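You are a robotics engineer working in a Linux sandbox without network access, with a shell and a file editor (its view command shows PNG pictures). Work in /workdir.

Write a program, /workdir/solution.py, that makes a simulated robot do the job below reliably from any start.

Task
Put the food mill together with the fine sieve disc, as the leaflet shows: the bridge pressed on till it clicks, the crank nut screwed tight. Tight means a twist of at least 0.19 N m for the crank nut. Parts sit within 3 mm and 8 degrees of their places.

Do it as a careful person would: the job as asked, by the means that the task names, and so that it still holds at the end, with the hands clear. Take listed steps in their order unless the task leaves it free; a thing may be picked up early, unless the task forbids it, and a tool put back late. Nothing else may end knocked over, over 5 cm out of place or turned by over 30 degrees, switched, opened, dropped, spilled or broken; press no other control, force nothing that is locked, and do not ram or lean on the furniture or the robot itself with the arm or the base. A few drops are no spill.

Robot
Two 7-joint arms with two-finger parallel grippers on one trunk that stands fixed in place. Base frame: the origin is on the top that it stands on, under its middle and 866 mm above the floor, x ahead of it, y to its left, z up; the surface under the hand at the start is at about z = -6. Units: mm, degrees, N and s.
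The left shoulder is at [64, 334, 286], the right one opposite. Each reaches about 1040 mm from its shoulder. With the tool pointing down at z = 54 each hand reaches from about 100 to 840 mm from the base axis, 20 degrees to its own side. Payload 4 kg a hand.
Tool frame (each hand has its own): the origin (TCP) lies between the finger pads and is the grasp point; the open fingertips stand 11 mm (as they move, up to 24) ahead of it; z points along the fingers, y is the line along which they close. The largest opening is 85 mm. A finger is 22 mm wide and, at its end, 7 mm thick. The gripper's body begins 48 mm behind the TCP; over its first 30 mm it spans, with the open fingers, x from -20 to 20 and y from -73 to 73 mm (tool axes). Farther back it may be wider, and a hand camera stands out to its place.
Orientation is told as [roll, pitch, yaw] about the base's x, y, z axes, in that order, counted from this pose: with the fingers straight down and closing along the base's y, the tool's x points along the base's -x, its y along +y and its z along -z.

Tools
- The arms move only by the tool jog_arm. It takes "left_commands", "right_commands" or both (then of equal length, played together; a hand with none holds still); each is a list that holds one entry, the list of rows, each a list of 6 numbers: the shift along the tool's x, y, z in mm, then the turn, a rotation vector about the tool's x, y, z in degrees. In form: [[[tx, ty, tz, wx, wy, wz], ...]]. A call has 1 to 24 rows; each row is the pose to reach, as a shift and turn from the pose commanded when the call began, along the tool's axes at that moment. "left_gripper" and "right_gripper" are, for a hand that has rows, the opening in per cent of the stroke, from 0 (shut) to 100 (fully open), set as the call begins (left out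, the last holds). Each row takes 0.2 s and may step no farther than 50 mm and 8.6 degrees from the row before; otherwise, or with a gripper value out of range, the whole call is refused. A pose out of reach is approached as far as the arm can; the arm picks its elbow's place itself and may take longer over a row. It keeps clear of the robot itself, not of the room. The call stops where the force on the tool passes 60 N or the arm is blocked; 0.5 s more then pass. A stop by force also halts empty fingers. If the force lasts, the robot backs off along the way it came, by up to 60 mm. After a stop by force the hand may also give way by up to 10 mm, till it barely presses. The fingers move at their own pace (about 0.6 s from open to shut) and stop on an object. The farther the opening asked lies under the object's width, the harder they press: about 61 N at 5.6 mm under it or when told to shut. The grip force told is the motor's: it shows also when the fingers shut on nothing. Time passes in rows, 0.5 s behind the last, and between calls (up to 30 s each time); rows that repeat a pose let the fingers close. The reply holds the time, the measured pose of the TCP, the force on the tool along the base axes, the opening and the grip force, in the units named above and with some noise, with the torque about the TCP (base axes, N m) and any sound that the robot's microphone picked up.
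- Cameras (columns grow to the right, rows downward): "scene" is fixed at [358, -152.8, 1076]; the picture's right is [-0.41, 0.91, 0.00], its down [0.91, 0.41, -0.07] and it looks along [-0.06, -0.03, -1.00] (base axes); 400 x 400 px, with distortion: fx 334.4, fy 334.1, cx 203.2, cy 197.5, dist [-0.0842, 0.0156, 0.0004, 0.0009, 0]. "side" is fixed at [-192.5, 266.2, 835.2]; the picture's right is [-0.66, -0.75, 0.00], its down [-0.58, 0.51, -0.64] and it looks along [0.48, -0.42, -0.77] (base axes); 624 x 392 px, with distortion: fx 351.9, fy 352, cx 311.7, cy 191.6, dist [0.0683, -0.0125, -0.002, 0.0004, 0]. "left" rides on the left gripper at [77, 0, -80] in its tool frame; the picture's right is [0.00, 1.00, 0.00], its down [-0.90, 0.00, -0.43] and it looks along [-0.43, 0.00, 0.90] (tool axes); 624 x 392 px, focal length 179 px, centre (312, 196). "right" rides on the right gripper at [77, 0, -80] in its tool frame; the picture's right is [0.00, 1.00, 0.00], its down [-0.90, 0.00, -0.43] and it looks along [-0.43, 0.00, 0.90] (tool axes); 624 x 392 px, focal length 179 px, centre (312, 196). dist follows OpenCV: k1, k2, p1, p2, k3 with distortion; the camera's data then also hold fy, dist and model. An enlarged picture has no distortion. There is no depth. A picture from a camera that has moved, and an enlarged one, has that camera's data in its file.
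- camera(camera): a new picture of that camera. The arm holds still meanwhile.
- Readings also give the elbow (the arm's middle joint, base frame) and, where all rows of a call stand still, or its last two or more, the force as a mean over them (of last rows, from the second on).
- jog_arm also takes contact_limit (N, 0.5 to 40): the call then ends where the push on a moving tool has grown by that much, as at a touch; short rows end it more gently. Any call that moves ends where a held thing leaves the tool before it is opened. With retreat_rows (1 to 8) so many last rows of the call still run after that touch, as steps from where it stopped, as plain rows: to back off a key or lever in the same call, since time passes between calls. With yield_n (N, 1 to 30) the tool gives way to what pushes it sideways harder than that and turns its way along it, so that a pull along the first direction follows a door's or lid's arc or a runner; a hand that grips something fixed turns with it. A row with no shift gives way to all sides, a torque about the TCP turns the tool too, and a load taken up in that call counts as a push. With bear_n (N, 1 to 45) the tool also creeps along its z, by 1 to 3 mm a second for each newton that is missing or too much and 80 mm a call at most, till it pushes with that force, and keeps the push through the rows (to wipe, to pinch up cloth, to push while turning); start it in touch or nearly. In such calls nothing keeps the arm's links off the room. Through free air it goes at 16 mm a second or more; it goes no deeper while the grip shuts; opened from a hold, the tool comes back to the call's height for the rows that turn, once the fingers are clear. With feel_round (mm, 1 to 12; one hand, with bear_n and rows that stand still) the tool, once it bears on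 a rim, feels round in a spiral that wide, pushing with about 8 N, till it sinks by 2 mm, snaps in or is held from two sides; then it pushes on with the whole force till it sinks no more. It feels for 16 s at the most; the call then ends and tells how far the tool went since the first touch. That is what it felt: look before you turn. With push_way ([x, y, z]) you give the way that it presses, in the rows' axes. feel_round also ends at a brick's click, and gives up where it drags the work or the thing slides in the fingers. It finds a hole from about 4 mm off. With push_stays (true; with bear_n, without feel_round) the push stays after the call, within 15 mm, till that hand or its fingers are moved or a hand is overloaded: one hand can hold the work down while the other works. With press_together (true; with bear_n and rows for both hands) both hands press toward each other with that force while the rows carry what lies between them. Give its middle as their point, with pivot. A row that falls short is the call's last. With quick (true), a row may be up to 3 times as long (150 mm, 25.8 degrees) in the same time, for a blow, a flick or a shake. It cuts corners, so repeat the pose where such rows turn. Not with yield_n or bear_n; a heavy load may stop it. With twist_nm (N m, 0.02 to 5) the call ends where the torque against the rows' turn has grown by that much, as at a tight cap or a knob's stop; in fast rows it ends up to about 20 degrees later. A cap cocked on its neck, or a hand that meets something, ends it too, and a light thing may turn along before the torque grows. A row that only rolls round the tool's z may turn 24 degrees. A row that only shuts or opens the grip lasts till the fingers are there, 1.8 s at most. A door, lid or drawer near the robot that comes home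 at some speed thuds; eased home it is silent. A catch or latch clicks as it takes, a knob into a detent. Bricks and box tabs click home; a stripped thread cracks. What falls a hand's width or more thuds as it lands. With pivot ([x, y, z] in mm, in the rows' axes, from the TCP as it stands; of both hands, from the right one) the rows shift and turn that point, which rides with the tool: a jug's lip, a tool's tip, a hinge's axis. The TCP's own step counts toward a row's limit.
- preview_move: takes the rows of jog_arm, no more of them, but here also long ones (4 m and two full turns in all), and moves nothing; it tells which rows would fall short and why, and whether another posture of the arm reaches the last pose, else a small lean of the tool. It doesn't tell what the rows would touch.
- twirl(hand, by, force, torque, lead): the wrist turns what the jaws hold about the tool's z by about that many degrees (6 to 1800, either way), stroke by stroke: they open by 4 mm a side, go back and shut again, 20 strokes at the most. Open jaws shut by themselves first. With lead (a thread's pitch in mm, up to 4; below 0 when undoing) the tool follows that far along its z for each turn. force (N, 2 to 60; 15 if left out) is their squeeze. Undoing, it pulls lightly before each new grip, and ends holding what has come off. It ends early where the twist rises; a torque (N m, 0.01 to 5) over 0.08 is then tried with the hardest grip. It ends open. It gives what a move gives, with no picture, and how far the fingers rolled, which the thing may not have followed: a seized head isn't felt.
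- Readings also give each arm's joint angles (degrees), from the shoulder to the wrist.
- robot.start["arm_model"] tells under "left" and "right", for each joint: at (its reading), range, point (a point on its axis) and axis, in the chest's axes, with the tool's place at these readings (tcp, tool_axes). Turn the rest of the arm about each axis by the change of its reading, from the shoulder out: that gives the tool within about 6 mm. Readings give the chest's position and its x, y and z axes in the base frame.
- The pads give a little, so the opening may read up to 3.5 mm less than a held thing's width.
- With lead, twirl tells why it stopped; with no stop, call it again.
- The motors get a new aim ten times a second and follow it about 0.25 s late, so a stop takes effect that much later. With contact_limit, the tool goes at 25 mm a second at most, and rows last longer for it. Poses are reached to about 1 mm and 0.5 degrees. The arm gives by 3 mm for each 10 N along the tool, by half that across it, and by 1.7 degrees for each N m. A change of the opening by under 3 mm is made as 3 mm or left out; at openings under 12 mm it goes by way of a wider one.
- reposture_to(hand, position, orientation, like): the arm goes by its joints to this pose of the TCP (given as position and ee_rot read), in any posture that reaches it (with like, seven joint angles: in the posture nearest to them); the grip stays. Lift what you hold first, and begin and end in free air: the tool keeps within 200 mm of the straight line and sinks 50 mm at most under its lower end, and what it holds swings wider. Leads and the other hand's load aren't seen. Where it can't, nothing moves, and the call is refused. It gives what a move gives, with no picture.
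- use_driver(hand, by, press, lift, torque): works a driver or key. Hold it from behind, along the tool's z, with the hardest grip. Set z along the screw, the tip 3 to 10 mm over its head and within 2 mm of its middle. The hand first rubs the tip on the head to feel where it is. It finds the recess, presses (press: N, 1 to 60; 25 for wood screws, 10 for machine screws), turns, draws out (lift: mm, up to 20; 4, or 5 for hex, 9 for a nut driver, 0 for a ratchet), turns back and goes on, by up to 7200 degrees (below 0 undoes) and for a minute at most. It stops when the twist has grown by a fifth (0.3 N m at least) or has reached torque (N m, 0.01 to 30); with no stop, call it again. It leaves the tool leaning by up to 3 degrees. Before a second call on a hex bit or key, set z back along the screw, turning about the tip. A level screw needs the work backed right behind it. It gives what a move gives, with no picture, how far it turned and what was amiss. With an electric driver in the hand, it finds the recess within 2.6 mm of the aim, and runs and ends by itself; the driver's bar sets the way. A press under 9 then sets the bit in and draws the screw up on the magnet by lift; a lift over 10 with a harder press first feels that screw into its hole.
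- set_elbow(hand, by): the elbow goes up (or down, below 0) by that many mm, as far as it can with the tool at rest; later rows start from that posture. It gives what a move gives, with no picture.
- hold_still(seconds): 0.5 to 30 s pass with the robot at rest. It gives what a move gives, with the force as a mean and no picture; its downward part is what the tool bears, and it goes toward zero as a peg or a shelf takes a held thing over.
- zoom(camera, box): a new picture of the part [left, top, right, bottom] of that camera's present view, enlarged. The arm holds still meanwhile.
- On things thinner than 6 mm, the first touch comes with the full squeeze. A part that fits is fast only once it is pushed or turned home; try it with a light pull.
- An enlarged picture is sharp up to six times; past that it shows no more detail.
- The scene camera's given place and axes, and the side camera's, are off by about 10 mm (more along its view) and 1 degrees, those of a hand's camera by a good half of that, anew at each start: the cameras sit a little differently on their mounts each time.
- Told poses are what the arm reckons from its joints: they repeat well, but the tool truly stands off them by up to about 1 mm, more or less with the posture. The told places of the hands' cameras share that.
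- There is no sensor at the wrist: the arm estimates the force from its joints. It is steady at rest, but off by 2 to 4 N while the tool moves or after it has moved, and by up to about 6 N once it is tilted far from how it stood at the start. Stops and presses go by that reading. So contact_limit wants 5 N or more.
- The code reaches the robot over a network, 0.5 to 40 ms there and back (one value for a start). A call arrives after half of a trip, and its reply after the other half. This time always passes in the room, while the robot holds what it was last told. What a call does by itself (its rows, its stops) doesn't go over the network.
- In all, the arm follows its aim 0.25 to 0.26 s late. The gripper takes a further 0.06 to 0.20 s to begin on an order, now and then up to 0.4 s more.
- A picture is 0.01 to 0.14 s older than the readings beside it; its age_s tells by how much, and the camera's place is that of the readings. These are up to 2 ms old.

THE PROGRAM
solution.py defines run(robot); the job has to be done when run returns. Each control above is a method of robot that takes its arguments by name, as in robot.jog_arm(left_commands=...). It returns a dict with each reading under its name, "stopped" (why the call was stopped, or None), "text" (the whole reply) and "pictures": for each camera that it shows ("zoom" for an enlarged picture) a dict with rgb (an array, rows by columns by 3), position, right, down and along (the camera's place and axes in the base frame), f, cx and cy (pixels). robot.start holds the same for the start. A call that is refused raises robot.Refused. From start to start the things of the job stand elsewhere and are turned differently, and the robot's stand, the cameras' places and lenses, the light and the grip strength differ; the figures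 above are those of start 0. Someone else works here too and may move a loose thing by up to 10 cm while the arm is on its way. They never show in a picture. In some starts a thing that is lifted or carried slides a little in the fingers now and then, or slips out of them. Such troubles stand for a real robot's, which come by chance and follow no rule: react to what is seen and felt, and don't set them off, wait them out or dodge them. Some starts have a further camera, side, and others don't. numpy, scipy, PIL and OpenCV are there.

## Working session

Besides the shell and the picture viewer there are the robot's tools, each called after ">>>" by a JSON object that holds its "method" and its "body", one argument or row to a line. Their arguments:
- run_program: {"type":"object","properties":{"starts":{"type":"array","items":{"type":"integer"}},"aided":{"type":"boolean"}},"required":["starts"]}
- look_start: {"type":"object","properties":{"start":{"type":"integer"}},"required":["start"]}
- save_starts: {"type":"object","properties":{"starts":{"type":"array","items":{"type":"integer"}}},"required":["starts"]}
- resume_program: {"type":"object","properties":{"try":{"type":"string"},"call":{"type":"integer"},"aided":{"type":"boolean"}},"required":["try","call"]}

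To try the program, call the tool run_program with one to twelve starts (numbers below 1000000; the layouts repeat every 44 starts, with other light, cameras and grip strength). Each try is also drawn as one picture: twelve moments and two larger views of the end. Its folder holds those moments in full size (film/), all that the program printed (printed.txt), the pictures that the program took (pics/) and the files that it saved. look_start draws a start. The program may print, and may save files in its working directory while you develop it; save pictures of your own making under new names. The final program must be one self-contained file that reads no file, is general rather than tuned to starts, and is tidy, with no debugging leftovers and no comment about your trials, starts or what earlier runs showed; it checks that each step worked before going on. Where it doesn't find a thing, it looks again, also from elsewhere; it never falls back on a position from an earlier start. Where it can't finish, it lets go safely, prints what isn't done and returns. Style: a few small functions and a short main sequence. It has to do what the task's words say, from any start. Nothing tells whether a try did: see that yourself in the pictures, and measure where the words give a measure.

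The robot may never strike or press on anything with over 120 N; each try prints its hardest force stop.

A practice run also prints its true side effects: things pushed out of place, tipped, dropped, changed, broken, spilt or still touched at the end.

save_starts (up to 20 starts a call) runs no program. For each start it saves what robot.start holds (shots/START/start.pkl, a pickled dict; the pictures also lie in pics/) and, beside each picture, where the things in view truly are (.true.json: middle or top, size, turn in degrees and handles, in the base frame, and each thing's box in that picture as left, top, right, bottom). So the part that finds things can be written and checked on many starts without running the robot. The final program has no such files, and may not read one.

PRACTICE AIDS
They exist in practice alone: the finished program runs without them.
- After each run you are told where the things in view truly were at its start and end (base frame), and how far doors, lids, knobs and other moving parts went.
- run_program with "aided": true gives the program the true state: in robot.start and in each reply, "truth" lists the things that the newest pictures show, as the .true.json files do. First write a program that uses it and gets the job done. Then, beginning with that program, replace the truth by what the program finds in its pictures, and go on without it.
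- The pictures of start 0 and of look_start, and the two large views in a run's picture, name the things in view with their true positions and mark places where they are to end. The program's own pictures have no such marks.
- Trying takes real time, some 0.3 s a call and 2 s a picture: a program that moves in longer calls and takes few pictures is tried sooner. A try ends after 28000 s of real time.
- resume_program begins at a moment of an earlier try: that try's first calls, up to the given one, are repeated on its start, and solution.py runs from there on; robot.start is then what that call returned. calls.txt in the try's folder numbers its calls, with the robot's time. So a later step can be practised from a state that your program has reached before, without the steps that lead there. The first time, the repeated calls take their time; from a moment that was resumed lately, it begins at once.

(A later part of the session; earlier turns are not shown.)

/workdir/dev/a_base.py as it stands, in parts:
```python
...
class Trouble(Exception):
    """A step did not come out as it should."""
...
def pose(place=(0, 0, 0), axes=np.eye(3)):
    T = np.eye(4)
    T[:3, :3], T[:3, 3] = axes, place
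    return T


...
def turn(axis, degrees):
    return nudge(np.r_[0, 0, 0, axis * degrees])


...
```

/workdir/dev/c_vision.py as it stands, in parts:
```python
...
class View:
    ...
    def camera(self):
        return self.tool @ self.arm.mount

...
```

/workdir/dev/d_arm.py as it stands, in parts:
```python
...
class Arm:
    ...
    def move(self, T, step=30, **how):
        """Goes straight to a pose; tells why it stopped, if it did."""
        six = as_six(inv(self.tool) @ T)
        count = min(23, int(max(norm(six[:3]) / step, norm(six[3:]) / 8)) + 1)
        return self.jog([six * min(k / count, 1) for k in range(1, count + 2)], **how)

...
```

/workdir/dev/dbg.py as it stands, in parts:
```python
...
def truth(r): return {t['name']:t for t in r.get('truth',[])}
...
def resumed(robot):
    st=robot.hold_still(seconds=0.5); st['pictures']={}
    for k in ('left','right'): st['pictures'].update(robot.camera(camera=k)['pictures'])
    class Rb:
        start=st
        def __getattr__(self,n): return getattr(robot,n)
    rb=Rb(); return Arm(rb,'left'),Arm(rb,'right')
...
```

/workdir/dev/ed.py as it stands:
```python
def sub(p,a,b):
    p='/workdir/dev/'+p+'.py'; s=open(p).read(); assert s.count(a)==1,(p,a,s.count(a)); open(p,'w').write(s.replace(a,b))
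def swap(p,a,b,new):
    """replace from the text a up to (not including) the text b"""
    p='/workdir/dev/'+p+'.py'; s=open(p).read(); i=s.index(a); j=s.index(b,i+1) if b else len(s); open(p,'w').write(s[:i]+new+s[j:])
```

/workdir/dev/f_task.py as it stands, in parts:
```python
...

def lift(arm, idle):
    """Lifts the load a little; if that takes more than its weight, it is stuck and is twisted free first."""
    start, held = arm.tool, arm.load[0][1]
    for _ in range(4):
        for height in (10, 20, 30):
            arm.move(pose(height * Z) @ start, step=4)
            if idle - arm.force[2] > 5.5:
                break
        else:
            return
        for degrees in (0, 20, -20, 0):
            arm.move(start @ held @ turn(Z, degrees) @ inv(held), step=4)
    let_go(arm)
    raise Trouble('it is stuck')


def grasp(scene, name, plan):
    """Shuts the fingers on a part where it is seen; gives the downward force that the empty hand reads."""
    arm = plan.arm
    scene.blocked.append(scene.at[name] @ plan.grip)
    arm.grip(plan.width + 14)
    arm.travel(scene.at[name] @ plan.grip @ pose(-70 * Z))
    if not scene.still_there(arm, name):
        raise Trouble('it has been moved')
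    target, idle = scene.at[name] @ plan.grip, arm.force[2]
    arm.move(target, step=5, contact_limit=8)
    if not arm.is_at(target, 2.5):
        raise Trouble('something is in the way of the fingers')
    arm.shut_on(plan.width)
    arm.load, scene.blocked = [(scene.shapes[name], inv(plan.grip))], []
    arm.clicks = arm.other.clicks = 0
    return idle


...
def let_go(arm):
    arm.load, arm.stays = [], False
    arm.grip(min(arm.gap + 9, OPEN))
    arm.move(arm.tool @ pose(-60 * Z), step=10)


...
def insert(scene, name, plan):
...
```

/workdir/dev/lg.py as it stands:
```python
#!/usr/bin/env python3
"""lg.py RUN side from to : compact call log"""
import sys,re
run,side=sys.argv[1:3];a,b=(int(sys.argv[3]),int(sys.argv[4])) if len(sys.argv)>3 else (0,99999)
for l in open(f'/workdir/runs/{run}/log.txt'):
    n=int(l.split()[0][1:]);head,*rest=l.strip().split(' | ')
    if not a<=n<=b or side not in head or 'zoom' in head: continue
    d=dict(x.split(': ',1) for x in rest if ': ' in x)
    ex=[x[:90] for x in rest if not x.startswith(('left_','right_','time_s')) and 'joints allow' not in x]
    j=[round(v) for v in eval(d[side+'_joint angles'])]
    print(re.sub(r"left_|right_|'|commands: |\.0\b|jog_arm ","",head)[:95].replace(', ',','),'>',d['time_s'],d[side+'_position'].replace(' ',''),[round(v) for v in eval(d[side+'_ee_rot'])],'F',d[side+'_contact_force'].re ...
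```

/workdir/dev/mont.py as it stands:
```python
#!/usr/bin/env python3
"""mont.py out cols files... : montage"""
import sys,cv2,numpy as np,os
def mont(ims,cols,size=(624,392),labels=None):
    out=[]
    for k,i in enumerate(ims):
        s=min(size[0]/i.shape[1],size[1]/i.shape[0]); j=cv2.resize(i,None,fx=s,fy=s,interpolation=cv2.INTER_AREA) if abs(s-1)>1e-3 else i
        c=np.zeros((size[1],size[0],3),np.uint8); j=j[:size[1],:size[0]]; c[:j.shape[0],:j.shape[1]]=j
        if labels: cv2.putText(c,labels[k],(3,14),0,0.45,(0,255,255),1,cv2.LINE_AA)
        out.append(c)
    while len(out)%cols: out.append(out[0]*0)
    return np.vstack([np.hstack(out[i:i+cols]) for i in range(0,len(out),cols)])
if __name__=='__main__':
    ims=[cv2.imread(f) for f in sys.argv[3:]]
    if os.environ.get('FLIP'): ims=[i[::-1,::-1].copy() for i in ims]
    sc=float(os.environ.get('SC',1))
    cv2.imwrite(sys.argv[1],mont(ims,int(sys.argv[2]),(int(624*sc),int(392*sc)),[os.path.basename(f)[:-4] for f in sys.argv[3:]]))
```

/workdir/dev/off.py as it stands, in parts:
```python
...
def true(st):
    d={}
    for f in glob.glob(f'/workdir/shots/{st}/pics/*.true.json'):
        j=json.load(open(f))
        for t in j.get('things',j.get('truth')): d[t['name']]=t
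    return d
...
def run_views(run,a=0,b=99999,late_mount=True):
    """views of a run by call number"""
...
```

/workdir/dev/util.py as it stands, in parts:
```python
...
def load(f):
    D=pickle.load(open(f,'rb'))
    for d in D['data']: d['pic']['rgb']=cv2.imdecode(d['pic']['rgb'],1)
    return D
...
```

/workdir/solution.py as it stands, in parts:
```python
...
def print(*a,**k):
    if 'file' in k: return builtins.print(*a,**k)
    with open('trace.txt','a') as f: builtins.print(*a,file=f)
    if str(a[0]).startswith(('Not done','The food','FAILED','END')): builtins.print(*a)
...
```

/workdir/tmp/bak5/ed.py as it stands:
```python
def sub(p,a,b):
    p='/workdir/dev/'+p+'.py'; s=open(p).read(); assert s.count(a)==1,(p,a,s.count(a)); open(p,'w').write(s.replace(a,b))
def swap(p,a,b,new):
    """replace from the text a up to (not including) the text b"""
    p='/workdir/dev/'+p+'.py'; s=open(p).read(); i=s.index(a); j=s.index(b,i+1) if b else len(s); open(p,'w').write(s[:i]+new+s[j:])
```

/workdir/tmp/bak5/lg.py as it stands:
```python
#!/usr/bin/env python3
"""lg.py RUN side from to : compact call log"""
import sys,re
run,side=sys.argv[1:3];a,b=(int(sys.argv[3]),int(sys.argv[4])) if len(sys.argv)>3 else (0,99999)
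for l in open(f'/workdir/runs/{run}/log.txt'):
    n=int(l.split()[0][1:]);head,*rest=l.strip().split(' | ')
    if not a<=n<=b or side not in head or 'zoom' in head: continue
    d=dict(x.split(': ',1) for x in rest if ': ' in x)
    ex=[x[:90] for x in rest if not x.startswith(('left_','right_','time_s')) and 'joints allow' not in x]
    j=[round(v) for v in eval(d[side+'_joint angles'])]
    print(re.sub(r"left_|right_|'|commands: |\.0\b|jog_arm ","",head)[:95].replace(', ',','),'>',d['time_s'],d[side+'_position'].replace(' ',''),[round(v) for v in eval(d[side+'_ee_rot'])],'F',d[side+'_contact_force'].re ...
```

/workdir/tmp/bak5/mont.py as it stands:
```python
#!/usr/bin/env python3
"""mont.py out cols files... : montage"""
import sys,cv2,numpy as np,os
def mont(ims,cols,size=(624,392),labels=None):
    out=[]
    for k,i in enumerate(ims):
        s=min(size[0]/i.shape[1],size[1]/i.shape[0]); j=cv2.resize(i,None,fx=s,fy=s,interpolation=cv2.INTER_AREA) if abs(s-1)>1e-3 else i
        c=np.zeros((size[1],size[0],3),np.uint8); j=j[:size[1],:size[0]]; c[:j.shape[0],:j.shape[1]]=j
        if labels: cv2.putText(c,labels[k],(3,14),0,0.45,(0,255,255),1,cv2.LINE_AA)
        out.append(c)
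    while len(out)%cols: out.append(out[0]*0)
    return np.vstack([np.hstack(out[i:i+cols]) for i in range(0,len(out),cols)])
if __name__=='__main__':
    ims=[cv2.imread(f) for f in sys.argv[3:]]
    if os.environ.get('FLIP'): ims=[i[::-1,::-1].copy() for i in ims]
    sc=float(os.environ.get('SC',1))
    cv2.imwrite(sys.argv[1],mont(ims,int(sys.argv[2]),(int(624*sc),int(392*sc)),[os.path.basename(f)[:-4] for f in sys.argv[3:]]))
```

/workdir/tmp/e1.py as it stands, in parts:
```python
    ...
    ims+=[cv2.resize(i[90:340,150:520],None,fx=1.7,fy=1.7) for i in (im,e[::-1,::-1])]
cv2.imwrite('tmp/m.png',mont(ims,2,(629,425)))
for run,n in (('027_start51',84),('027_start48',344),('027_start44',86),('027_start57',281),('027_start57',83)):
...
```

View /workdir/runs/035_start65/film.png

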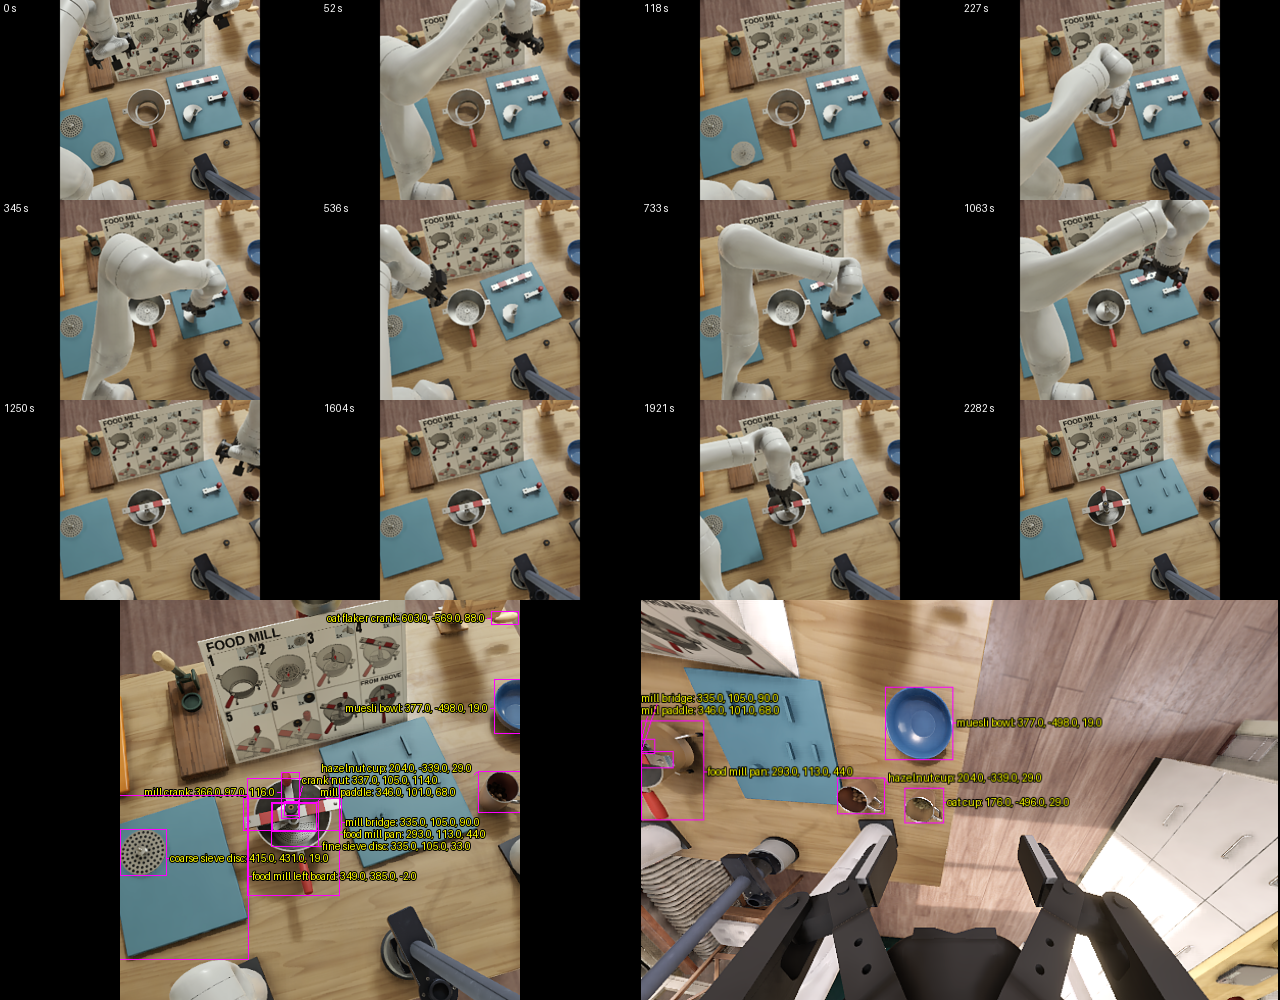

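```bash
cd /workdir && ls runs/028_start37 | head -20; grep -an "paddle\|TROUBLE" runs/028_start37/trace.txt | cut -c1-200 | head -20;  grep -an "stuck" runs/*/trace.txt | cut -c1-100; sed -n 120,131p runs/035_start65/calls.txt | cut -c1-200; grep -a "^#12[6-9]\|^#13[0-9]" runs/035_start65/log.txt | grep -o "^#[0-9]*\|left_contact_force: [^|]*\|left_ft_torque: [^|]*\|left_ee_rot: [^|]*" | paste - - - -
```

```text
calls.txt
film
film.png
fits.pkl
log.txt
ov060_calibrate_pan.jpg
ov073_calibrate_pan.jpg
ov079_measure_disc.jpg
ov083_still_there_disc.jpg
ov088_check_load_disc.jpg
ov098_measure_disc.jpg
ov102_still_there_disc.jpg
ov107_check_load_disc.jpg
ov117_measure_disc.jpg
ov121_still_there_disc.jpg
ov134_measure_disc.jpg
pics
printed.txt
solution.py
trace.txt
16:[  181 #89] TROUBLE it slipped out of the fingers ['insert', 'hover', 'travel', 'rise', 'move', 'jog', '_n', 'note']
25:[  213 #108] TROUBLE it slipped out of the fingers ['insert', 'hover', 'travel', 'rise', 'move', 'jog', '_n', 'note']
31:[  241 #124] TROUBLE the fingers missed it ['run', 'run', 'attempt', 'put_on', 'pick', 'shut_on']
runs/035_start65/trace.txt:25:[  354 #150] TROUBLE it is stuck ['run', 'run', 'attempt', 'put_on', '
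runs/035_start65/trace.txt:26:put in the paddle: it is stuck
runs/035_start65/trace.txt:32:[  426 #195] TROUBLE it is stuck ['run', 'run', 'attempt', 'put_on', '
runs/035_start65/trace.txt:33:put in the paddle: it is stuck
runs/035_start65/trace.txt:39:[  503 #241] TROUBLE it is stuck ['run', 'run', 'attempt', 'put_on', '
runs/035_start65/trace.txt:40:put in the paddle: it is stuck
runs/035_start65/trace.txt:46:[  581 #287] TROUBLE it is stuck ['run', 'run', 'attempt', 'put_on', '
runs/035_start65/trace.txt:47:put in the paddle: it is stuck
runs/035_start65/trace.txt:53:[  659 #333] TROUBLE it is stuck ['run', 'run', 'attempt', 'put_on', '
runs/035_start65/trace.txt:54:put in the paddle: it is stuck
runs/035_start65/trace.txt:60:[  738 #379] TROUBLE it is stuck ['run', 'run', 'attempt', 'put_on', '
runs/035_start65/trace.txt:61:put in the paddle: it is stuck
runs/035_start65/trace.txt:67:[  816 #425] TROUBLE it is stuck ['run', 'run', 'attempt', 'put_on', '
runs/035_start65/trace.txt:68:put in the paddle: it is stuck
120 303.3 s jog_arm
121 303.3 s zoom
122 306.9 s jog_arm
123 311.1 s jog_arm
124 314.6 s jog_arm
125 314.6 s zoom
126 318.7 s jog_arm
127 320.1 s jog_arm
128 321.4 s jog_arm
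129 322.9 s jog_arm
130 324.2 s jog_arm
131 325.5 s jog_arm
#126	left_ee_rot: [0.0, 0.2, 159.4] 	left_contact_force: [0.4, 0.4, 1.2] 	left_ft_torque: [-0.1, -0.06, -0.05] 
#127	left_ee_rot: [0.0, 0.2, 159.4] 	left_contact_force: [0.4, 0.5, 1.2] 	left_ft_torque: [-0.1, -0.05, -0.07] 
#128	left_ee_rot: [0.0, 0.3, 159.4] 	left_contact_force: [-0.1, 0.7, 1.1] 	left_ft_torque: [-0.1, -0.12, -0.08] 
#129	left_ee_rot: [-0.1, -0.1, 159.4] 	left_contact_force: [-0.2, 0.6, -9.0] 	left_ft_torque: [-0.12, 0.08, -0.35] 
#130	left_ee_rot: [-0.1, 0.5, 159.4] 	left_contact_force: [-1.0, 0.6, -6.5] 	left_ft_torque: [-0.02, -0.08, -0.15] 
#131	left_ee_rot: [0.4, 0.4, 179.5] 	left_contact_force: [-0.9, 0.8, -2.3] 	left_ft_torque: [-0.09, -0.33, -0.1] 
#132	left_ee_rot: [-0.3, 0.2, 139.3] 	left_contact_force: [1.7, -0.5, 0.0] 	left_ft_torque: [-0.2, -0.59, -0.11] 
#133	left_ee_rot: [0.3, 0.3, 159.5] 	left_contact_force: [1.0, -0.9, 0.0] 	left_ft_torque: [-0.31, -0.26, -0.23] 
#134	left_ee_rot: [-0.2, -0.2, 159.5] 	left_contact_force: [0.1, 0.9, -9.7] 	left_ft_torque: [0.0, 0.09, -0.19] 
#135	left_ee_rot: [0.3, 0.6, 159.0] 	left_contact_force: [0.1, 0.0, -6.3] 	left_ft_torque: [-0.15, -0.07, -0.02] 
#136	left_ee_rot: [0.2, 0.3, 179.3] 	left_contact_force: [-0.5, -0.3, -4.6] 	left_ft_torque: [-0.35, -0.12, -0.39] 
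#137	left_ee_rot: [-0.6, 0.4, 140.0] 	left_contact_force: [0.9, 0.0, -0.7] 	left_ft_torque: [-0.07, -0.26, 0.05] 
#138	left_ee_rot: [0.1, 0.2, 158.9] 	left_contact_force: [0.0, 2.6, 4.2] 	left_ft_torque: [-0.14, -0.37, -0.33] 
#139	left_ee_rot: [-0.2, -0.2, 159.4] 	left_contact_force: [-1.1, 0.6, -9.3] 	left_ft_torque: [-0.03, -0.17, -0.2] 
```

```bash
cd /workdir && cp -r dev tmp/bak7 && cat > tmp/x1.py <<'E'

def T_(robot,tag):
    t=truth(robot.camera(camera='left')); t.update(truth(robot.camera(camera='scene')))
    print('   TR',tag,*[(n[-6:],t[n]['centre'],t[n]['yaw'],t[n].get('tilt'),t[n]['foot_top_z']) for n in ('mill paddle','food mill right board','mill bridge','mill crank') if n in t])
def S_(A,tag): print(tag,A.tool[:3,3],A.reply['left_ee_rot'],'F',A.force,A.reply['left_ft_torque'],A.reply['stopped'])
def run(robot):
    L,R=resumed(robot)
    T_(robot,'start'); S_(L,'s')
    start=L.tool
    for h in (2,4,6,8,10):
        L.move(pose(h*Z)@start,step=1); S_(L,h); T_(robot,h)
    up=pose(8*Z)@start
    for k in range(4):
        for d in (40,-40):
            L.move(up@turn(Z,d)); S_(L,d)
        T_(robot,'tw')
E
cat dev/a_base.py dev/b_shapes.py dev/c_vision.py dev/d_arm.py dev/dbg.py tmp/x1.py > solution.py
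```

```text
(no output)
```

>>> {"method": "resume_program", "body": {
  "try": "035_start65",
  "call": 128,
  "aided": true
}}

```text
start 65: the program ran to its end; ended at 352 s after 36 calls; force stops 0; side effects: fm paddle is still touched; picture: runs/036_start65/film.png
truly, at the start (base frame, mm): food mill pan middle [293.0, 112.0, 44.0], turned -101.0 degrees; fine sieve disc middle [248.0, 342.0, 19.0], turned 170.0 degrees; mill paddle middle [254.0, -73.0, 51.0], turned -80.0 degrees; mill crank middle [272.0, -204.0, 32.0], turned -100.0 degrees; mill bridge middle [375.0, -159.0, 17.0], turned -100.0 degrees; crank nut middle [79.0, -147.0, -2.0], turned 97.0 degrees; nutcracker lever middle [697.0, 216.0, 188.0], turned to -0.0 degrees (shut 0.0, open 62.0); food mill leaflet middle [586.0, -53.0, 124.0], turned -102.0 degrees; food mill right board middle [288.0, -144.0, 11.0], turned -100.0 degrees; nutcracker middle [668.0, 222.0, 26.0], turned -100.0 degrees; food mill left board middle [349.0, 385.0, -2.0], turned -95.0 degrees; hazelnut cup middle [204.0, -339.0, 29.0], turned -130.0 degrees; coarse sieve disc middle [415.0, 431.0, 19.0], turned -95.0 degrees; citrus press lever middle [752.0, 460.0, 329.0], turned to -0.0 degrees (shut 0.0, open 65.0)
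truly, at the end (base frame, mm): food mill pan middle [293.0, 112.0, 44.0], turned -101.0 degrees; fine sieve disc middle [336.0, 103.0, 33.0], turned 25.0 degrees; mill paddle middle [248.0, -66.0, 59.0], turned -35.0 degrees; mill crank middle [272.0, -204.0, 32.0], turned -100.0 degrees; mill bridge middle [374.0, -160.0, 17.0], turned -100.0 degrees; crank nut middle [79.0, -147.0, -2.0], turned 97.0 degrees; food mill right board middle [288.0, -144.0, 11.0], turned -100.0 degrees; hazelnut cup middle [204.0, -339.0, 29.0], turned -130.0 degrees; food mill leaflet middle [586.0, -53.0, 124.0], turned -102.0 degrees; muesli bowl middle [377.0, -498.0, 19.0], turned 80.0 degrees; oat cup middle [176.0, -496.0, 29.0], turned -130.0 degrees; oat flaker crank middle [603.0, -569.0, 88.0], turned to 0.0 degrees (shut 0.0, open 360.0)
truly, parts that move: nutcracker lever turns from 0 (shut) to 62 (open) degrees: -0 at the start, -0 to -0 on the way, -0 at the end; citrus press lever turns from 0 (shut) to 65 (open) degrees: -0 at the start, -0 to -0 on the way, -0 at the end; oat flaker crank turns from 0 (shut) to 360 (open) degrees: 0 at the start, 0 to 0 on the way, 0 at the end
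88.0, -144.0, 16.0], -100.0, 1, [-9.0, 41.0]) ('bridge', [375.0, -159.0, 20.0], -100.0, 1, [14.0, 26.0]) (' crank', [273.0, -204.0, 36.0], -100.0, 1, [14.0, 58.0])
8 [242.4 -75.8  77.4] [0.2, 0.5, 159.5] F [-0.4  0.6 -9.6] [-0.02, -0.08, -0.12] None
   TR 8 ('paddle', [254.0, -74.0, 59.0], -80.0, 1, [12.0, 106.0]) (' board', [288.0, -145.0, 17.0], -100.0, 2, [-9.0, 42.0]) ('bridge', [375.0, -160.0, 20.0], -100.0, 2, [14.0, 27.0]) (' crank', [273.0, -205.0, 36.0], -100.0, 2, [14.0, 58.0])
10 [243.1 -74.9  79.3] [-0.3, 0.5, 159.4] F [ 0.1  0.  -8.9] [-0.11, -0.11, -0.23] None
   TR 10 ('paddle', [255.0, -73.0, 61.0], -80.0, 1, [14.0, 107.0]) (' board', [289.0, -143.0, 17.0], -100.0, 2, [-9.0, 43.0]) ('bridge', [375.0, -159.0, 21.0], -100.0, 2, [14.0, 28.0]) (' crank', [273.0, -204.0, 36.0], -100.0, 2, [14.0, 59.0])
40 [243.5 -75.4  79.8] [0.1, 0.3, 119.2] F [0.8 1.4 0.7] [-0.13, -0.31, -0.13] None
-40 [242.1 -75.9  77.6] [0.5, 0.7, -160.3] F [ 0.3 -0.5 -0.4] [-0.21, -0.26, -0.01] None
   TR tw ('paddle', [250.0, -67.0, 59.0], -40.0, 2, [12.0, 107.0]) (' board', [288.0, -145.0, 11.0], -100.0, 0, [-9.0, 31.0]) ('bridge', [375.0, -160.0, 17.0], -100.0, 0, [13.0, 21.0]) (' crank', [272.0, -204.0, 32.0], -100.0, 0, [11.0, 53.0])
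40 [242.9 -74.4  77.6] [0.2, 0.2, 119.2] F [ 0.1  0.4 -1.5] [-0.18, -0.33, -0.17] None
-40 [242.8 -75.4  76.9] [-0.1, 0.3, -160.5] F [-0.1  1.  -1.4] [-0.38, -0.12, -0.12] None
   TR tw ('paddle', [251.0, -68.0, 59.0], -50.0, 2, [11.0, 107.0]) (' board', [288.0, -144.0, 11.0], -100.0, 0, [-9.0, 31.0]) ('bridge', [374.0, -160.0, 17.0], -100.0, 0, [13.0, 21.0]) (' crank', [272.0, -204.0, 32.0], -100.0, 0, [11.0, 53.0])
40 [243.4 -75.1  77.8] [-0.1, 0.1, 119.1] F [ 0.6  0.5 -2. ] [-0.31, -0.1, 0.03] None
-40 [242.6 -75.1  76.7] [0.2, 0.2, -160.6] F [ 0.8  0.7 -2.9] [-0.23, 0.13, -0.21] None
   TR tw ('paddle', [248.0, -66.0, 58.0], -34.0, 2, [11.0, 106.0]) (' board', [288.0, -144.0, 11.0], -100.0, 0, [-9.0, 31.0]) ('bridge', [374.0, -160.0, 17.0], -100.0, 0, [13.0, 21.0]) (' crank', [272.0, -204.0, 32.0], -100.0, 0, [11.0, 53.0])
40 [242.5 -75.   77.6] [-0.4, 0.4, 119.7] F [-0.4  0.6 -1.5] [-0.26, -0.04, -0.24] None
-40 [242.3 -75.5  77.6] [0.3, 0.0, -160.6] F [-0.2  1.7 -1.5] [-0.26, -0.1, -0.1] None
   TR tw ('paddle', [248.0, -66.0, 59.0], -35.0, 2, [11.0, 107.0]) (' board', [288.0, -144.0, 11.0], -100.0, 0, [-9.0, 31.0]) ('bridge', [374.0, -160.0, 17.0], -100.0, 0, [13.0, 21.0]) (' crank', [272.0, -204.0, 32.0], -100.0, 0, [11.0, 53.0])
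```

```bash
cd /workdir && python3 - <<'E'
import sys; sys.path.insert(0,'dev')
from ed import *
swap('f_task','def lift(arm, idle):','def grasp(','''def lift(arm, idle):
    """Lifts the load in short steps; where that takes more than its weight, it is stuck and is twisted free."""
    start, held = arm.tool, arm.load[0][1]
    for height in (7, 14, 21, 30):
        for twist in [(0,)] + 4 * [(35, -35, 0)]:
            for degrees in twist:
                arm.move(pose(height * Z) @ start @ held @ turn(Z, degrees) @ inv(held), step=4)
            if idle - arm.force[2] < 5.5:
                break
        else:
            arm.move(start, step=4, contact_limit=15)
            let_go(arm)
            raise Trouble('it is stuck')


''')
E
grep -an "nut" runs/035_start61/trace.txt | grep -av "sightings" | cut -c1-230 | head -40; echo; grep -an "nut" runs/035_start62/trace.txt | cut -c1-230 | head -30
```

```text
101:[  882 #374] measure nut True [0.46, 0.39, 0.18]
102:[  912 #377] plan nut False ('right', array([ 5.2, 19.4, 10.2]), 'lean 23/17 cost 5.0', '[ 250.9 -294.1    7.9] up[-0.88 -0.19  0.44] h-78.0', '->', '[ 288.  -279.5   17.4] up[ 0. -1.  0.] h0.0')
103:   fit [  927 #381] still_there nut 0.81 [ 250.2 -294.1    6.8] up[-0.88 -0.19  0.44] h-76.6 d [-0.1 -1.2  0.1  0.  -0.   3.1]
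105:put on the crank nut: something is in the way of the fingers
106:[  957 #396] measure nut True [0.28, 0.26, 0.29]
109:[ 1001 #406] plan nut False ('right', array([-5.2, 19.4, 10.2]), 'lean 22/17 cost 5.1', '[ 250.7 -293.8    9.1] up[-0.89 -0.19  0.41] h-78.2', '->', '[ 288.  -292.4   17.4] up[0. 1. 0.] h180.0')
110:   fit [ 1013 #410] still_there nut 0.76 [ 249.6 -295.1    5.4] up[-0.89 -0.19  0.41] h-77.7 d [ 1.  -3.9 -0.3 -0.1 -0.1  1.4]
112:put on the crank nut: something is in the way of the fingers
113:[ 1061 #430] measure nut True [0.39, 0.45, 0.19]
116:[ 1103 #440] plan nut False ('right', array([ 0. , 17.6,  2.9]), 'lean 36/15 cost 6.1', '[ 251.5 -294.5    8. ] up[-0.91 -0.2   0.36] h-77.7', '->', '[ 288.  -279.8   17.4] up[ 0. -1.  0.] h0.0')
117:   fit [ 1116 #444] still_there nut 0.66 [ 251.1 -294.5    7.8] up[-0.91 -0.2   0.36] h-78.3 d [ 0.  -0.3  0.3 -0.1 -0.  -1.6]
119:put on the crank nut: something is in the way of the fingers
120:[ 1144 #459] measure nut True [0.61, 0.57, 0.4]
123:[ 1189 #469] plan nut False ('left', array([ 0. , 20.3,  2.6]), 'lean 1/0 cost 16.7', '[ 247.3 -295.1    9.8] up[-0.98 -0.21  0.02] h-77.9', '->', '[ 288.  -301.8   17.4] up[0. 1. 0.] h180.0')
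124:   fit [ 1210 #476] still_there nut 0.84 [ 247.  -294.8    9. ] up[-0.98 -0.21  0.02] h-78.0 d [-0.4 -0.8  0.2  0.1 -0.1  0.7]
126:put on the crank nut: something is in the way of the fingers
127:[ 1239 #491] measure nut True [0.49, 0.64, 0.54]
131:put on the crank nut: no hand can take it as it lies
132:[ 1296 #510] measure nut True [0.72, 0.44, 0.64]
135:[ 1334 #519] plan nut False ('right', array([ 0. , 16.9,  0.6]), 'lean 22/23 cost 2.6', '[ 248.4 -294.    10.5] up[-0.98 -0.2  -0.01] h-78.3', '->', '[ 280.  -279.4   17.4] up[ 0. -1.  0.] h0.0')
136:   fit [ 1366 #529] still_there nut 0.69 [ 248.6 -295.1   11.2] up[-0.98 -0.2  -0.01] h-78.3 d [ 1.1  0.7 -0.  -0.1 -0.   2.7]
138:put on the crank nut: something is in the way of the fingers
139:[ 1395 #544] measure nut True [0.58, 0.6, 0.42]
142:[ 1435 #554] plan nut False ('right', array([-4.9, 18.5, -0.8]), 'lean 41/40 cost 8.5', '[ 247.2 -295.2   10.2] up[-0.98 -0.21  0.02] h-78.0', '->', '[ 280.  -293.8   17.4] up[0. 1. 0.] h180.0')
143:   fit [ 1447 #558] still_there nut 0.54 [ 247.5 -295.    10.3] up[-0.98 -0.21  0.02] h-78.0 d [-0.1  0.1 -0.3  0.1 -0.   1.5]
145:put on the crank nut: something is in the way of the fingers
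146:[ 1476 #573] measure nut True [0.79, 0.76, 0.21]
149:[ 1520 #583] plan nut False ('right', array([ 4.9, 18.5, -0.8]), 'lean 40/40 cost 9.1', '[ 247.3 -295.1   10.5] up[-0.98 -0.22  0.01] h-77.3', '->', '[ 288.  -288.5   17.4] up[ 0. -1.  0.] h0.0')
150:   fit [ 1532 #587] still_there nut 0.51 [ 247.5 -295.1   10.5] up[-0.98 -0.22  0.01] h-77.4 d [ 0.   0.  -0.1  0.  -0.1 -0.6]
152:put on the crank nut: something is in the way of the fingers
153:[ 1562 #602] measure nut True [0.81, 0.79, 0.19]
157:put on the crank nut: no hand can take it as it lies
158:[ 1650 #629] measure nut True [0.78, 0.85, 0.17]
161:[ 1694 #639] plan nut False ('right', array([ 0. , 16.9,  0.6]), 'lean 23/23 cost 5.2', '[ 244.1 -296.1    9.7] up[-0.98 -0.19  0.01] h-79.0', '->', '[ 280.  -289.5   17.4] up[ 0. -1.  0.] h0.0')
162:   fit [ 1706 #643] still_there nut 0.62 [ 243.8 -296.3    9.9] up[-0.98 -0.19  0.01] h-78.9 d [0.1 0.2 0.3 0.1 0.  3.4]
164:put on the crank nut: something is in the way of the fingers
165:[ 1735 #658] measure nut True [0.87, 0.78, 0.25]
168:[ 1780 #668] plan nut False ('right', array([ 0. , 12.9, -5.3]), 'lean 45/45 cost 9.4', '[ 244.2 -295.9   10.6] up[-0.98 -0.2   0.01] h-78.4', '->', '[ 280.  -302.6   17.4] up[0. 1. 0.] h180.0')
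169:   fit [ 1796 #673] still_there nut 0.82 [ 244.1 -296.5   10.2] up[-0.98 -0.2   0.01] h-78.3 d [ 0.5 -0.4  0.2  0.   0.  -0.6]
171:put on the crank nut: something is in the way of the fingers

74:[  640 #265] measure nut False [-0.64, -0.21, -0.45]
75:[  693 #277] measure nut False [-0.29, -0.37, 0.03]
76:[  768 #294] measure nut True [0.37, -0.05, 0.75]
77:[  768 #294] plan nut True ('right', array([-0. , -7.7, 26.4]), 'lean 23/23 cost 10.9', '[ 115.  -208.5   -6.6] up[0.2 0.4] h149.9', '->', '[380.9  54.6 115.8] up[0. 0.] h-14.2')
78:   fit [  804 #299] still_there nut 0.90 [ 115.1 -208.8   -6.3] up[0.2 0.3] h148.7 d [-0.3  0.2  0.3 -0.1 -0.  -1.2]
80:put on the crank nut: something is in the way of the fingers
81:[  836 #315] measure nut True [0.32, 0.61, -0.13]
84:[  882 #325] plan nut True ('right', array([ 5.6, -9.6, 27. ]), 'lean 32/30 cost 12.9', '[ 114.6 -208.1   -7. ] up[ 2.3 -0.6] h75.6', '->', '[380.8  54.5 115.8] up[0. 0.] h-14.2')
85:   fit [  898 #329] still_there nut 0.63 [ 112.4 -208.8   -7.1] up[ 2.2 -0.6] h76.2 d [-1.2  2.  -0.2 -0.1 -0.1  0.6]
87:put on the crank nut: something is in the way of the fingers
88:[  951 #350] measure nut True [0.32, 0.67, -0.05]
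91:[  998 #360] plan nut True ('right', array([ 7.9,  7.9, 27. ]), 'lean 29/30 cost 12.8', '[ 114.8 -208.1   -6.9] up[ 1.1 -0.9] h48.7', '->', '[380.8  54.7 116. ] up[0. 0.] h-149.2')
92:   fit [ 1015 #365] still_there nut 0.88 [ 115.3 -208.7   -6.6] up[ 1.  -0.9] h50.4 d [-0.  -0.8  0.3 -0.1 -0.   1.7]
94:put on the crank nut: something is in the way of the fingers
95:[ 1047 #381] measure nut True [0.34, 0.66, -0.07]
98:[ 1093 #391] plan nut True ('right', array([10.7, -2.9, 27. ]), 'lean 30/30 cost 13.0', '[ 114.7 -208.2   -6.9] up[ 1.  -0.8] h52.2', '->', '[380.7  54.6 116. ] up[0. 0.] h-59.2')
99:   fit [ 1109 #395] still_there nut 0.70 [ 113.6 -208.9   -6.6] up[ 0.9 -0.7] h52.5 d [-1.3  0.5  0.3 -0.1  0.   0.3]
101:put on the crank nut: something is in the way of the fingers
102:[ 1161 #416] measure nut True [0.34, 0.6, -0.12]
105:[ 1214 #429] plan nut False ('right', array([ 2.2, -8.1, 26.8]), 'lean 39/38 cost 9.5', '[ 114.6 -207.9   -6.7] up[ 1.8 -1.1] h58.5', '->', '[ 288.  -183.9   -0.7] up[0. 0.] h180.0')
106:   fit [ 1226 #433] still_there nut 0.60 [ 112.5 -207.3   -6.9] up[ 1.7 -1.1] h56.7 d [-0.5  2.1 -0.2 -0.1 -0.  -1.8]
107:   fit [ 1237 #440] check_load nut 0.95 [ 116.1 -208.7   24.4] up[0.1 0.1] h59.4 d [ 0.9 -3.4  1.2 -2.1 -0.   2.3]
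108:[ 1237 #440] picked nut 25.2 of 26.0 slid [ 0.9 -3.4  1.2 -2.1 -0.   2.3]
109:[ 1283 #459] measure nut True [0.71, 0.81, 0.32]
112:[ 1315 #466] plan nut True ('right', array([ 0.6, -2.3, 25.8]), 'lean 8/8 cost 0.6', '[ 286.6 -185.2    5. ] up[ 0.5 -0.5] h44.8', '->', '[380.8  54.6 115.8] up[0. 0.] h-14.2')
113:   fit [ 1327 #470] still_there nut 0.84 [ 285.8 -184.2    5.1] up[ 0.5 -0.6] h47.3 d [ 0.2  1.3  0.1  0.1 -0.1  2.5]
114:   fit [ 1338 #477] check_load nut 0.93 [ 286.6 -185.6   36.7] up[-0.4  0.2] h48.1 d [ 0.7 -2.4  0.5 -1.2 -0.7  0.9]
115:[ 1338 #477] picked nut 24.8 of 26.0 slid [ 0.7 -2.4  0.5 -1.2 -0.7  0.9]
117:   fit [ 1344 #482] check_load nut 0.90 [380.4  54.9 184.7] up[ 0.2 -0.4] h-11.1 d [ 0.   0.  -0.   0.1 -0.1  3.5]
118:   fit [ 1349 #484] check_load nut 0.94 [380.8  54.4 132.3] up[-0.3  0.2] h-11.5 d [ 0.   0.  -0.   0.  -0.1  2.4]
```

```bash
cd /workdir && python3 - <<'E'
import sys; sys.path.insert(0,'dev')
from off import *
ims=[]
for run,nos in (('035_start62',(288,291,294,299,329,395)),('035_start61',(368,371,374,381,491,510))):
    V=run_views(run,min(nos),max(nos))
    for n in nos:
        if n in V:
            im=V[n].rgb[...,::-1].copy(); cv2.putText(im,str(n),(5,25),0,.8,(0,255,255),2); ims.append(cv2.resize(im,(416,261)))
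        else: print('no',n,list(V)[:20])
while len(ims)%3: ims.append(ims[-1]*0)
cv2.imwrite('tmp/m.png',np.vstack([np.hstack(ims[i:i+3]) for i in range(0,len(ims),3)]))
for st in (18,17): 
    t=true(st); print(t['crank nut'],t['food mill right board'])
E
python3 dev/lg.py 035_start62 right 296 304 | cut -c1-200;python3 dev/lg.py 035_start62 right 326 332 | cut -c1-200; python3 dev/lg.py 035_start62 right 366 366 | cut -c1-200; python3 dev/lg.py 035_start62 right 396 396 | cut -c1-200;python3 dev/lg.py 035_start62 right 434 436 | cut -c1-200; grep -a calibrate runs/035_start62/trace.txt | cut -c1-250
```

```text
no 288 [294, 299, 307, 311, 315, 321, 325, 329, 337, 341, 350, 356, 360, 365, 373, 377, 381, 387, 391, 395]
no 291 [294, 299, 307, 311, 315, 321, 325, 329, 337, 341, 350, 356, 360, 365, 373, 377, 381, 387, 391, 395]
no 368 [370, 374, 377, 381, 389, 392, 396, 399, 403, 406, 410, 418, 421, 430, 433, 437, 440, 444, 452, 455]
no 371 [370, 374, 377, 381, 389, 392, 396, 399, 403, 406, 410, 418, 421, 430, 433, 437, 440, 444, 452, 455]
{'name': 'crank nut', 'centre': [117.0, -209.0, 5.0], 'size': [27.0, 27.0, 13.0], 'yaw': 22.0, 'tilt': 43, 'foot_top_z': [-11.0, 22.0]} {'name': 'food mill right board', 'centre': [279.0, -184.0, 14.0], 'size': [275.0, 277.0, 41.0], 'yaw': -105.0, 'tilt': 0, 'foot_top_z': [-6.0, 35.0], 'box': [55, 0, 221, 151]}
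{'name': 'crank nut', 'centre': [242.0, -299.0, 9.0], 'size': [27.0, 27.0, 13.0], 'yaw': -128.0, 'tilt': 45, 'foot_top_z': [-8.0, 26.0]} {'name': 'food mill right board', 'centre': [386.0, -253.0, 19.0], 'size': [278.0, 278.0, 42.0], 'yaw': -78.0, 'tilt': 0, 'foot_top_z': [-2.0, 40.0], 'box': [7, 0, 240, 155]}
#296 {commands: (21,[-54.5,26.5,101.6,-27.2,18.5,-133.1])} > 797.4 [144.7,-190.8,226.1] [7, -18, -147] F [1.3,0.6,-0.4] w 39.6
#297 {commands: (4,[1.9,-19.1,14.2,-2.9,-3.6,-25.8])} > 798.7 [132.0,-178.6,209.4] [0, -23, -120] F [0.6,0.9,-1.0] w 39.6
#298 {contact_limit: 10,commands: (6,[49.3,1.3,115.1,-0.4,-0.2,0.3])} > 804.5 [133.2,-178.6,84.5] [0, -23, -120] F [0.8,1.5,0.2] w 39.6
#300 {contact_limit: 8,commands: (15,[-0.1,-0.3,70,0.5,0,1.1])} > 808.3 [120.8,-198.3,30.5] [0, -23, -121] F [1.2,0.8,-1.0] w 39.6 stopped in row 14 (right hand): the force on the tool changed by as m
#301 {commands: (3,[0,0,0,0,0,0]),gripper: 57.1764705882353} > 809.7 [120.8,-198.2,30.4] [0, -23, -121] F [1.4,1.8,-1.2] w 48.9
#302 {commands: (8,[-0,-0,-60,-0,-0,-0])} > 811.8 [133.4,-178.2,85.6] [0, -23, -121] F [0.9,0.9,-0.8] w 48.9
#303 {commands: (8,[-48.4,0,-114.6,-0,-0,-0])} > 814.0 [132.2,-177.7,210.1] [0, -23, -121] F [0.2,1.4,-1.8] w 48.9
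#304 {commands: (4,[-8.3,-39.9,-104.9,-8.9,8.9,-14.5])} > 815.3 [115.7,-128.7,310.2] [4, -14, -106] F [0.2,-0.4,0.0] w 48.9
#326 {commands: (3,[0,0,0,0,0,0]),gripper: 47.07240326896504} > 888.1 [380.9,-11.1,309.8] [-7, -13, 121] F [0.7,0.0,0.1] w 39.6
#327 {commands: (15,[69.4,291.1,49.7,-34.2,-21.5,-69])} > 891.6 [163.0,-196.1,209.3] [-1, -32, -164] F [0.1,2.6,0.7] w 39.6
#328 {contact_limit: 10,commands: (6,[68.8,3,110.8,0.1,0,0.1])} > 897.6 [162.8,-196.1,78.6] [-1, -32, -164] F [-0.4,1.9,1.4] w 39.6
#330 {contact_limit: 8,commands: (16,[-2.4,0.3,71.3,-0.3,0.1,-0.5])} > 901.5 [131.6,-204.0,30.9] [-1, -32, -164] F [1.5,1.8,1.0] w 39.6 stopped in row 14 (right hand): the force on the tool changed by
#331 {commands: (3,[0,0,0,0,0,0]),gripper: 57.1764705882353} > 903.3 [131.6,-204.0,30.8] [-1, -32, -164] F [1.3,1.7,0.7] w 48.9
#332 {commands: (7,[0,0,-60,-0,-0,-0])} > 905.3 [162.7,-197.0,82.4] [-1, -32, -163] F [1.0,1.0,-0.7] w 48.9
#366 {contact_limit: 8,commands: (16,[-0.4,0.7,70.3,-1.2,-0.2,-1.5])} > 1019.4 [114.8,-191.7,30.9] [0, -29, -84] F [1.5,-0.3,-0.7] w 39.6 stopped in row 15 (right hand): the force on the tool changed 
#396 {contact_limit: 8,commands: (16,[-2,-1.2,71,0,-0,-0.1])} > 1113.0 [128.0,-199.1,30.9] [-1, -30, -142] F [-0.2,2.6,1.6] w 39.6 stopped in row 15 (right hand): the force on the tool changed by as m
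#434 {contact_limit: 8,commands: (16,[-2.8,-0.1,71.8,1.1,-0.1,1.3])} > 1230.2 [120.9,-210.3,19.6] [0, -39, 162] F [-0.8,2.1,2.4] w 40.5
#435 {commands: (3,[0,0,0,0,0,0]),gripper: 34.1312267983768} > 1231.6 [120.9,-210.3,19.6] [0, -39, 162] F [-0.8,2.1,2.4] w 28.4
#436 {commands: (3,[0,0,0,0,0,0]),gripper: 0} > 1233.1 [121.0,-210.3,19.6] [0, -39, 162] F [-0.9,2.0,3.0] w 25.2
   fit [  123 #60] calibrate pan 0.88 [381.1  54.7  91.1] up[-0. -0.] h-104.2 d [ 0.7  0.3 -0.2 -0.   0.  -0.1]
[  123 #60] calibrate right True scale 0.963 table -6.7 mount [-0.18  0.02  2.54 -0.64 -0.24 -0.27] [381.4  54.9  89.9] up[-0. -0.] h-104.2 [0.98 1.   0.98]
   fit [  154 #73] calibrate pan 0.85 [380.8  55.1  91.2] up[ 0.  -0.1] h-104.0 d [-0.1 -0.6  1.4 -0.   0.   0.2]
[  154 #73] calibrate left True scale 0.963 table -6.7 mount [-4.35 -5.73  5.21 -0.52  0.4  -0.21] [381.1  55.1  89.9] up[ 0.  -0.1] h-104.1 [1.   1.   0.98]
```

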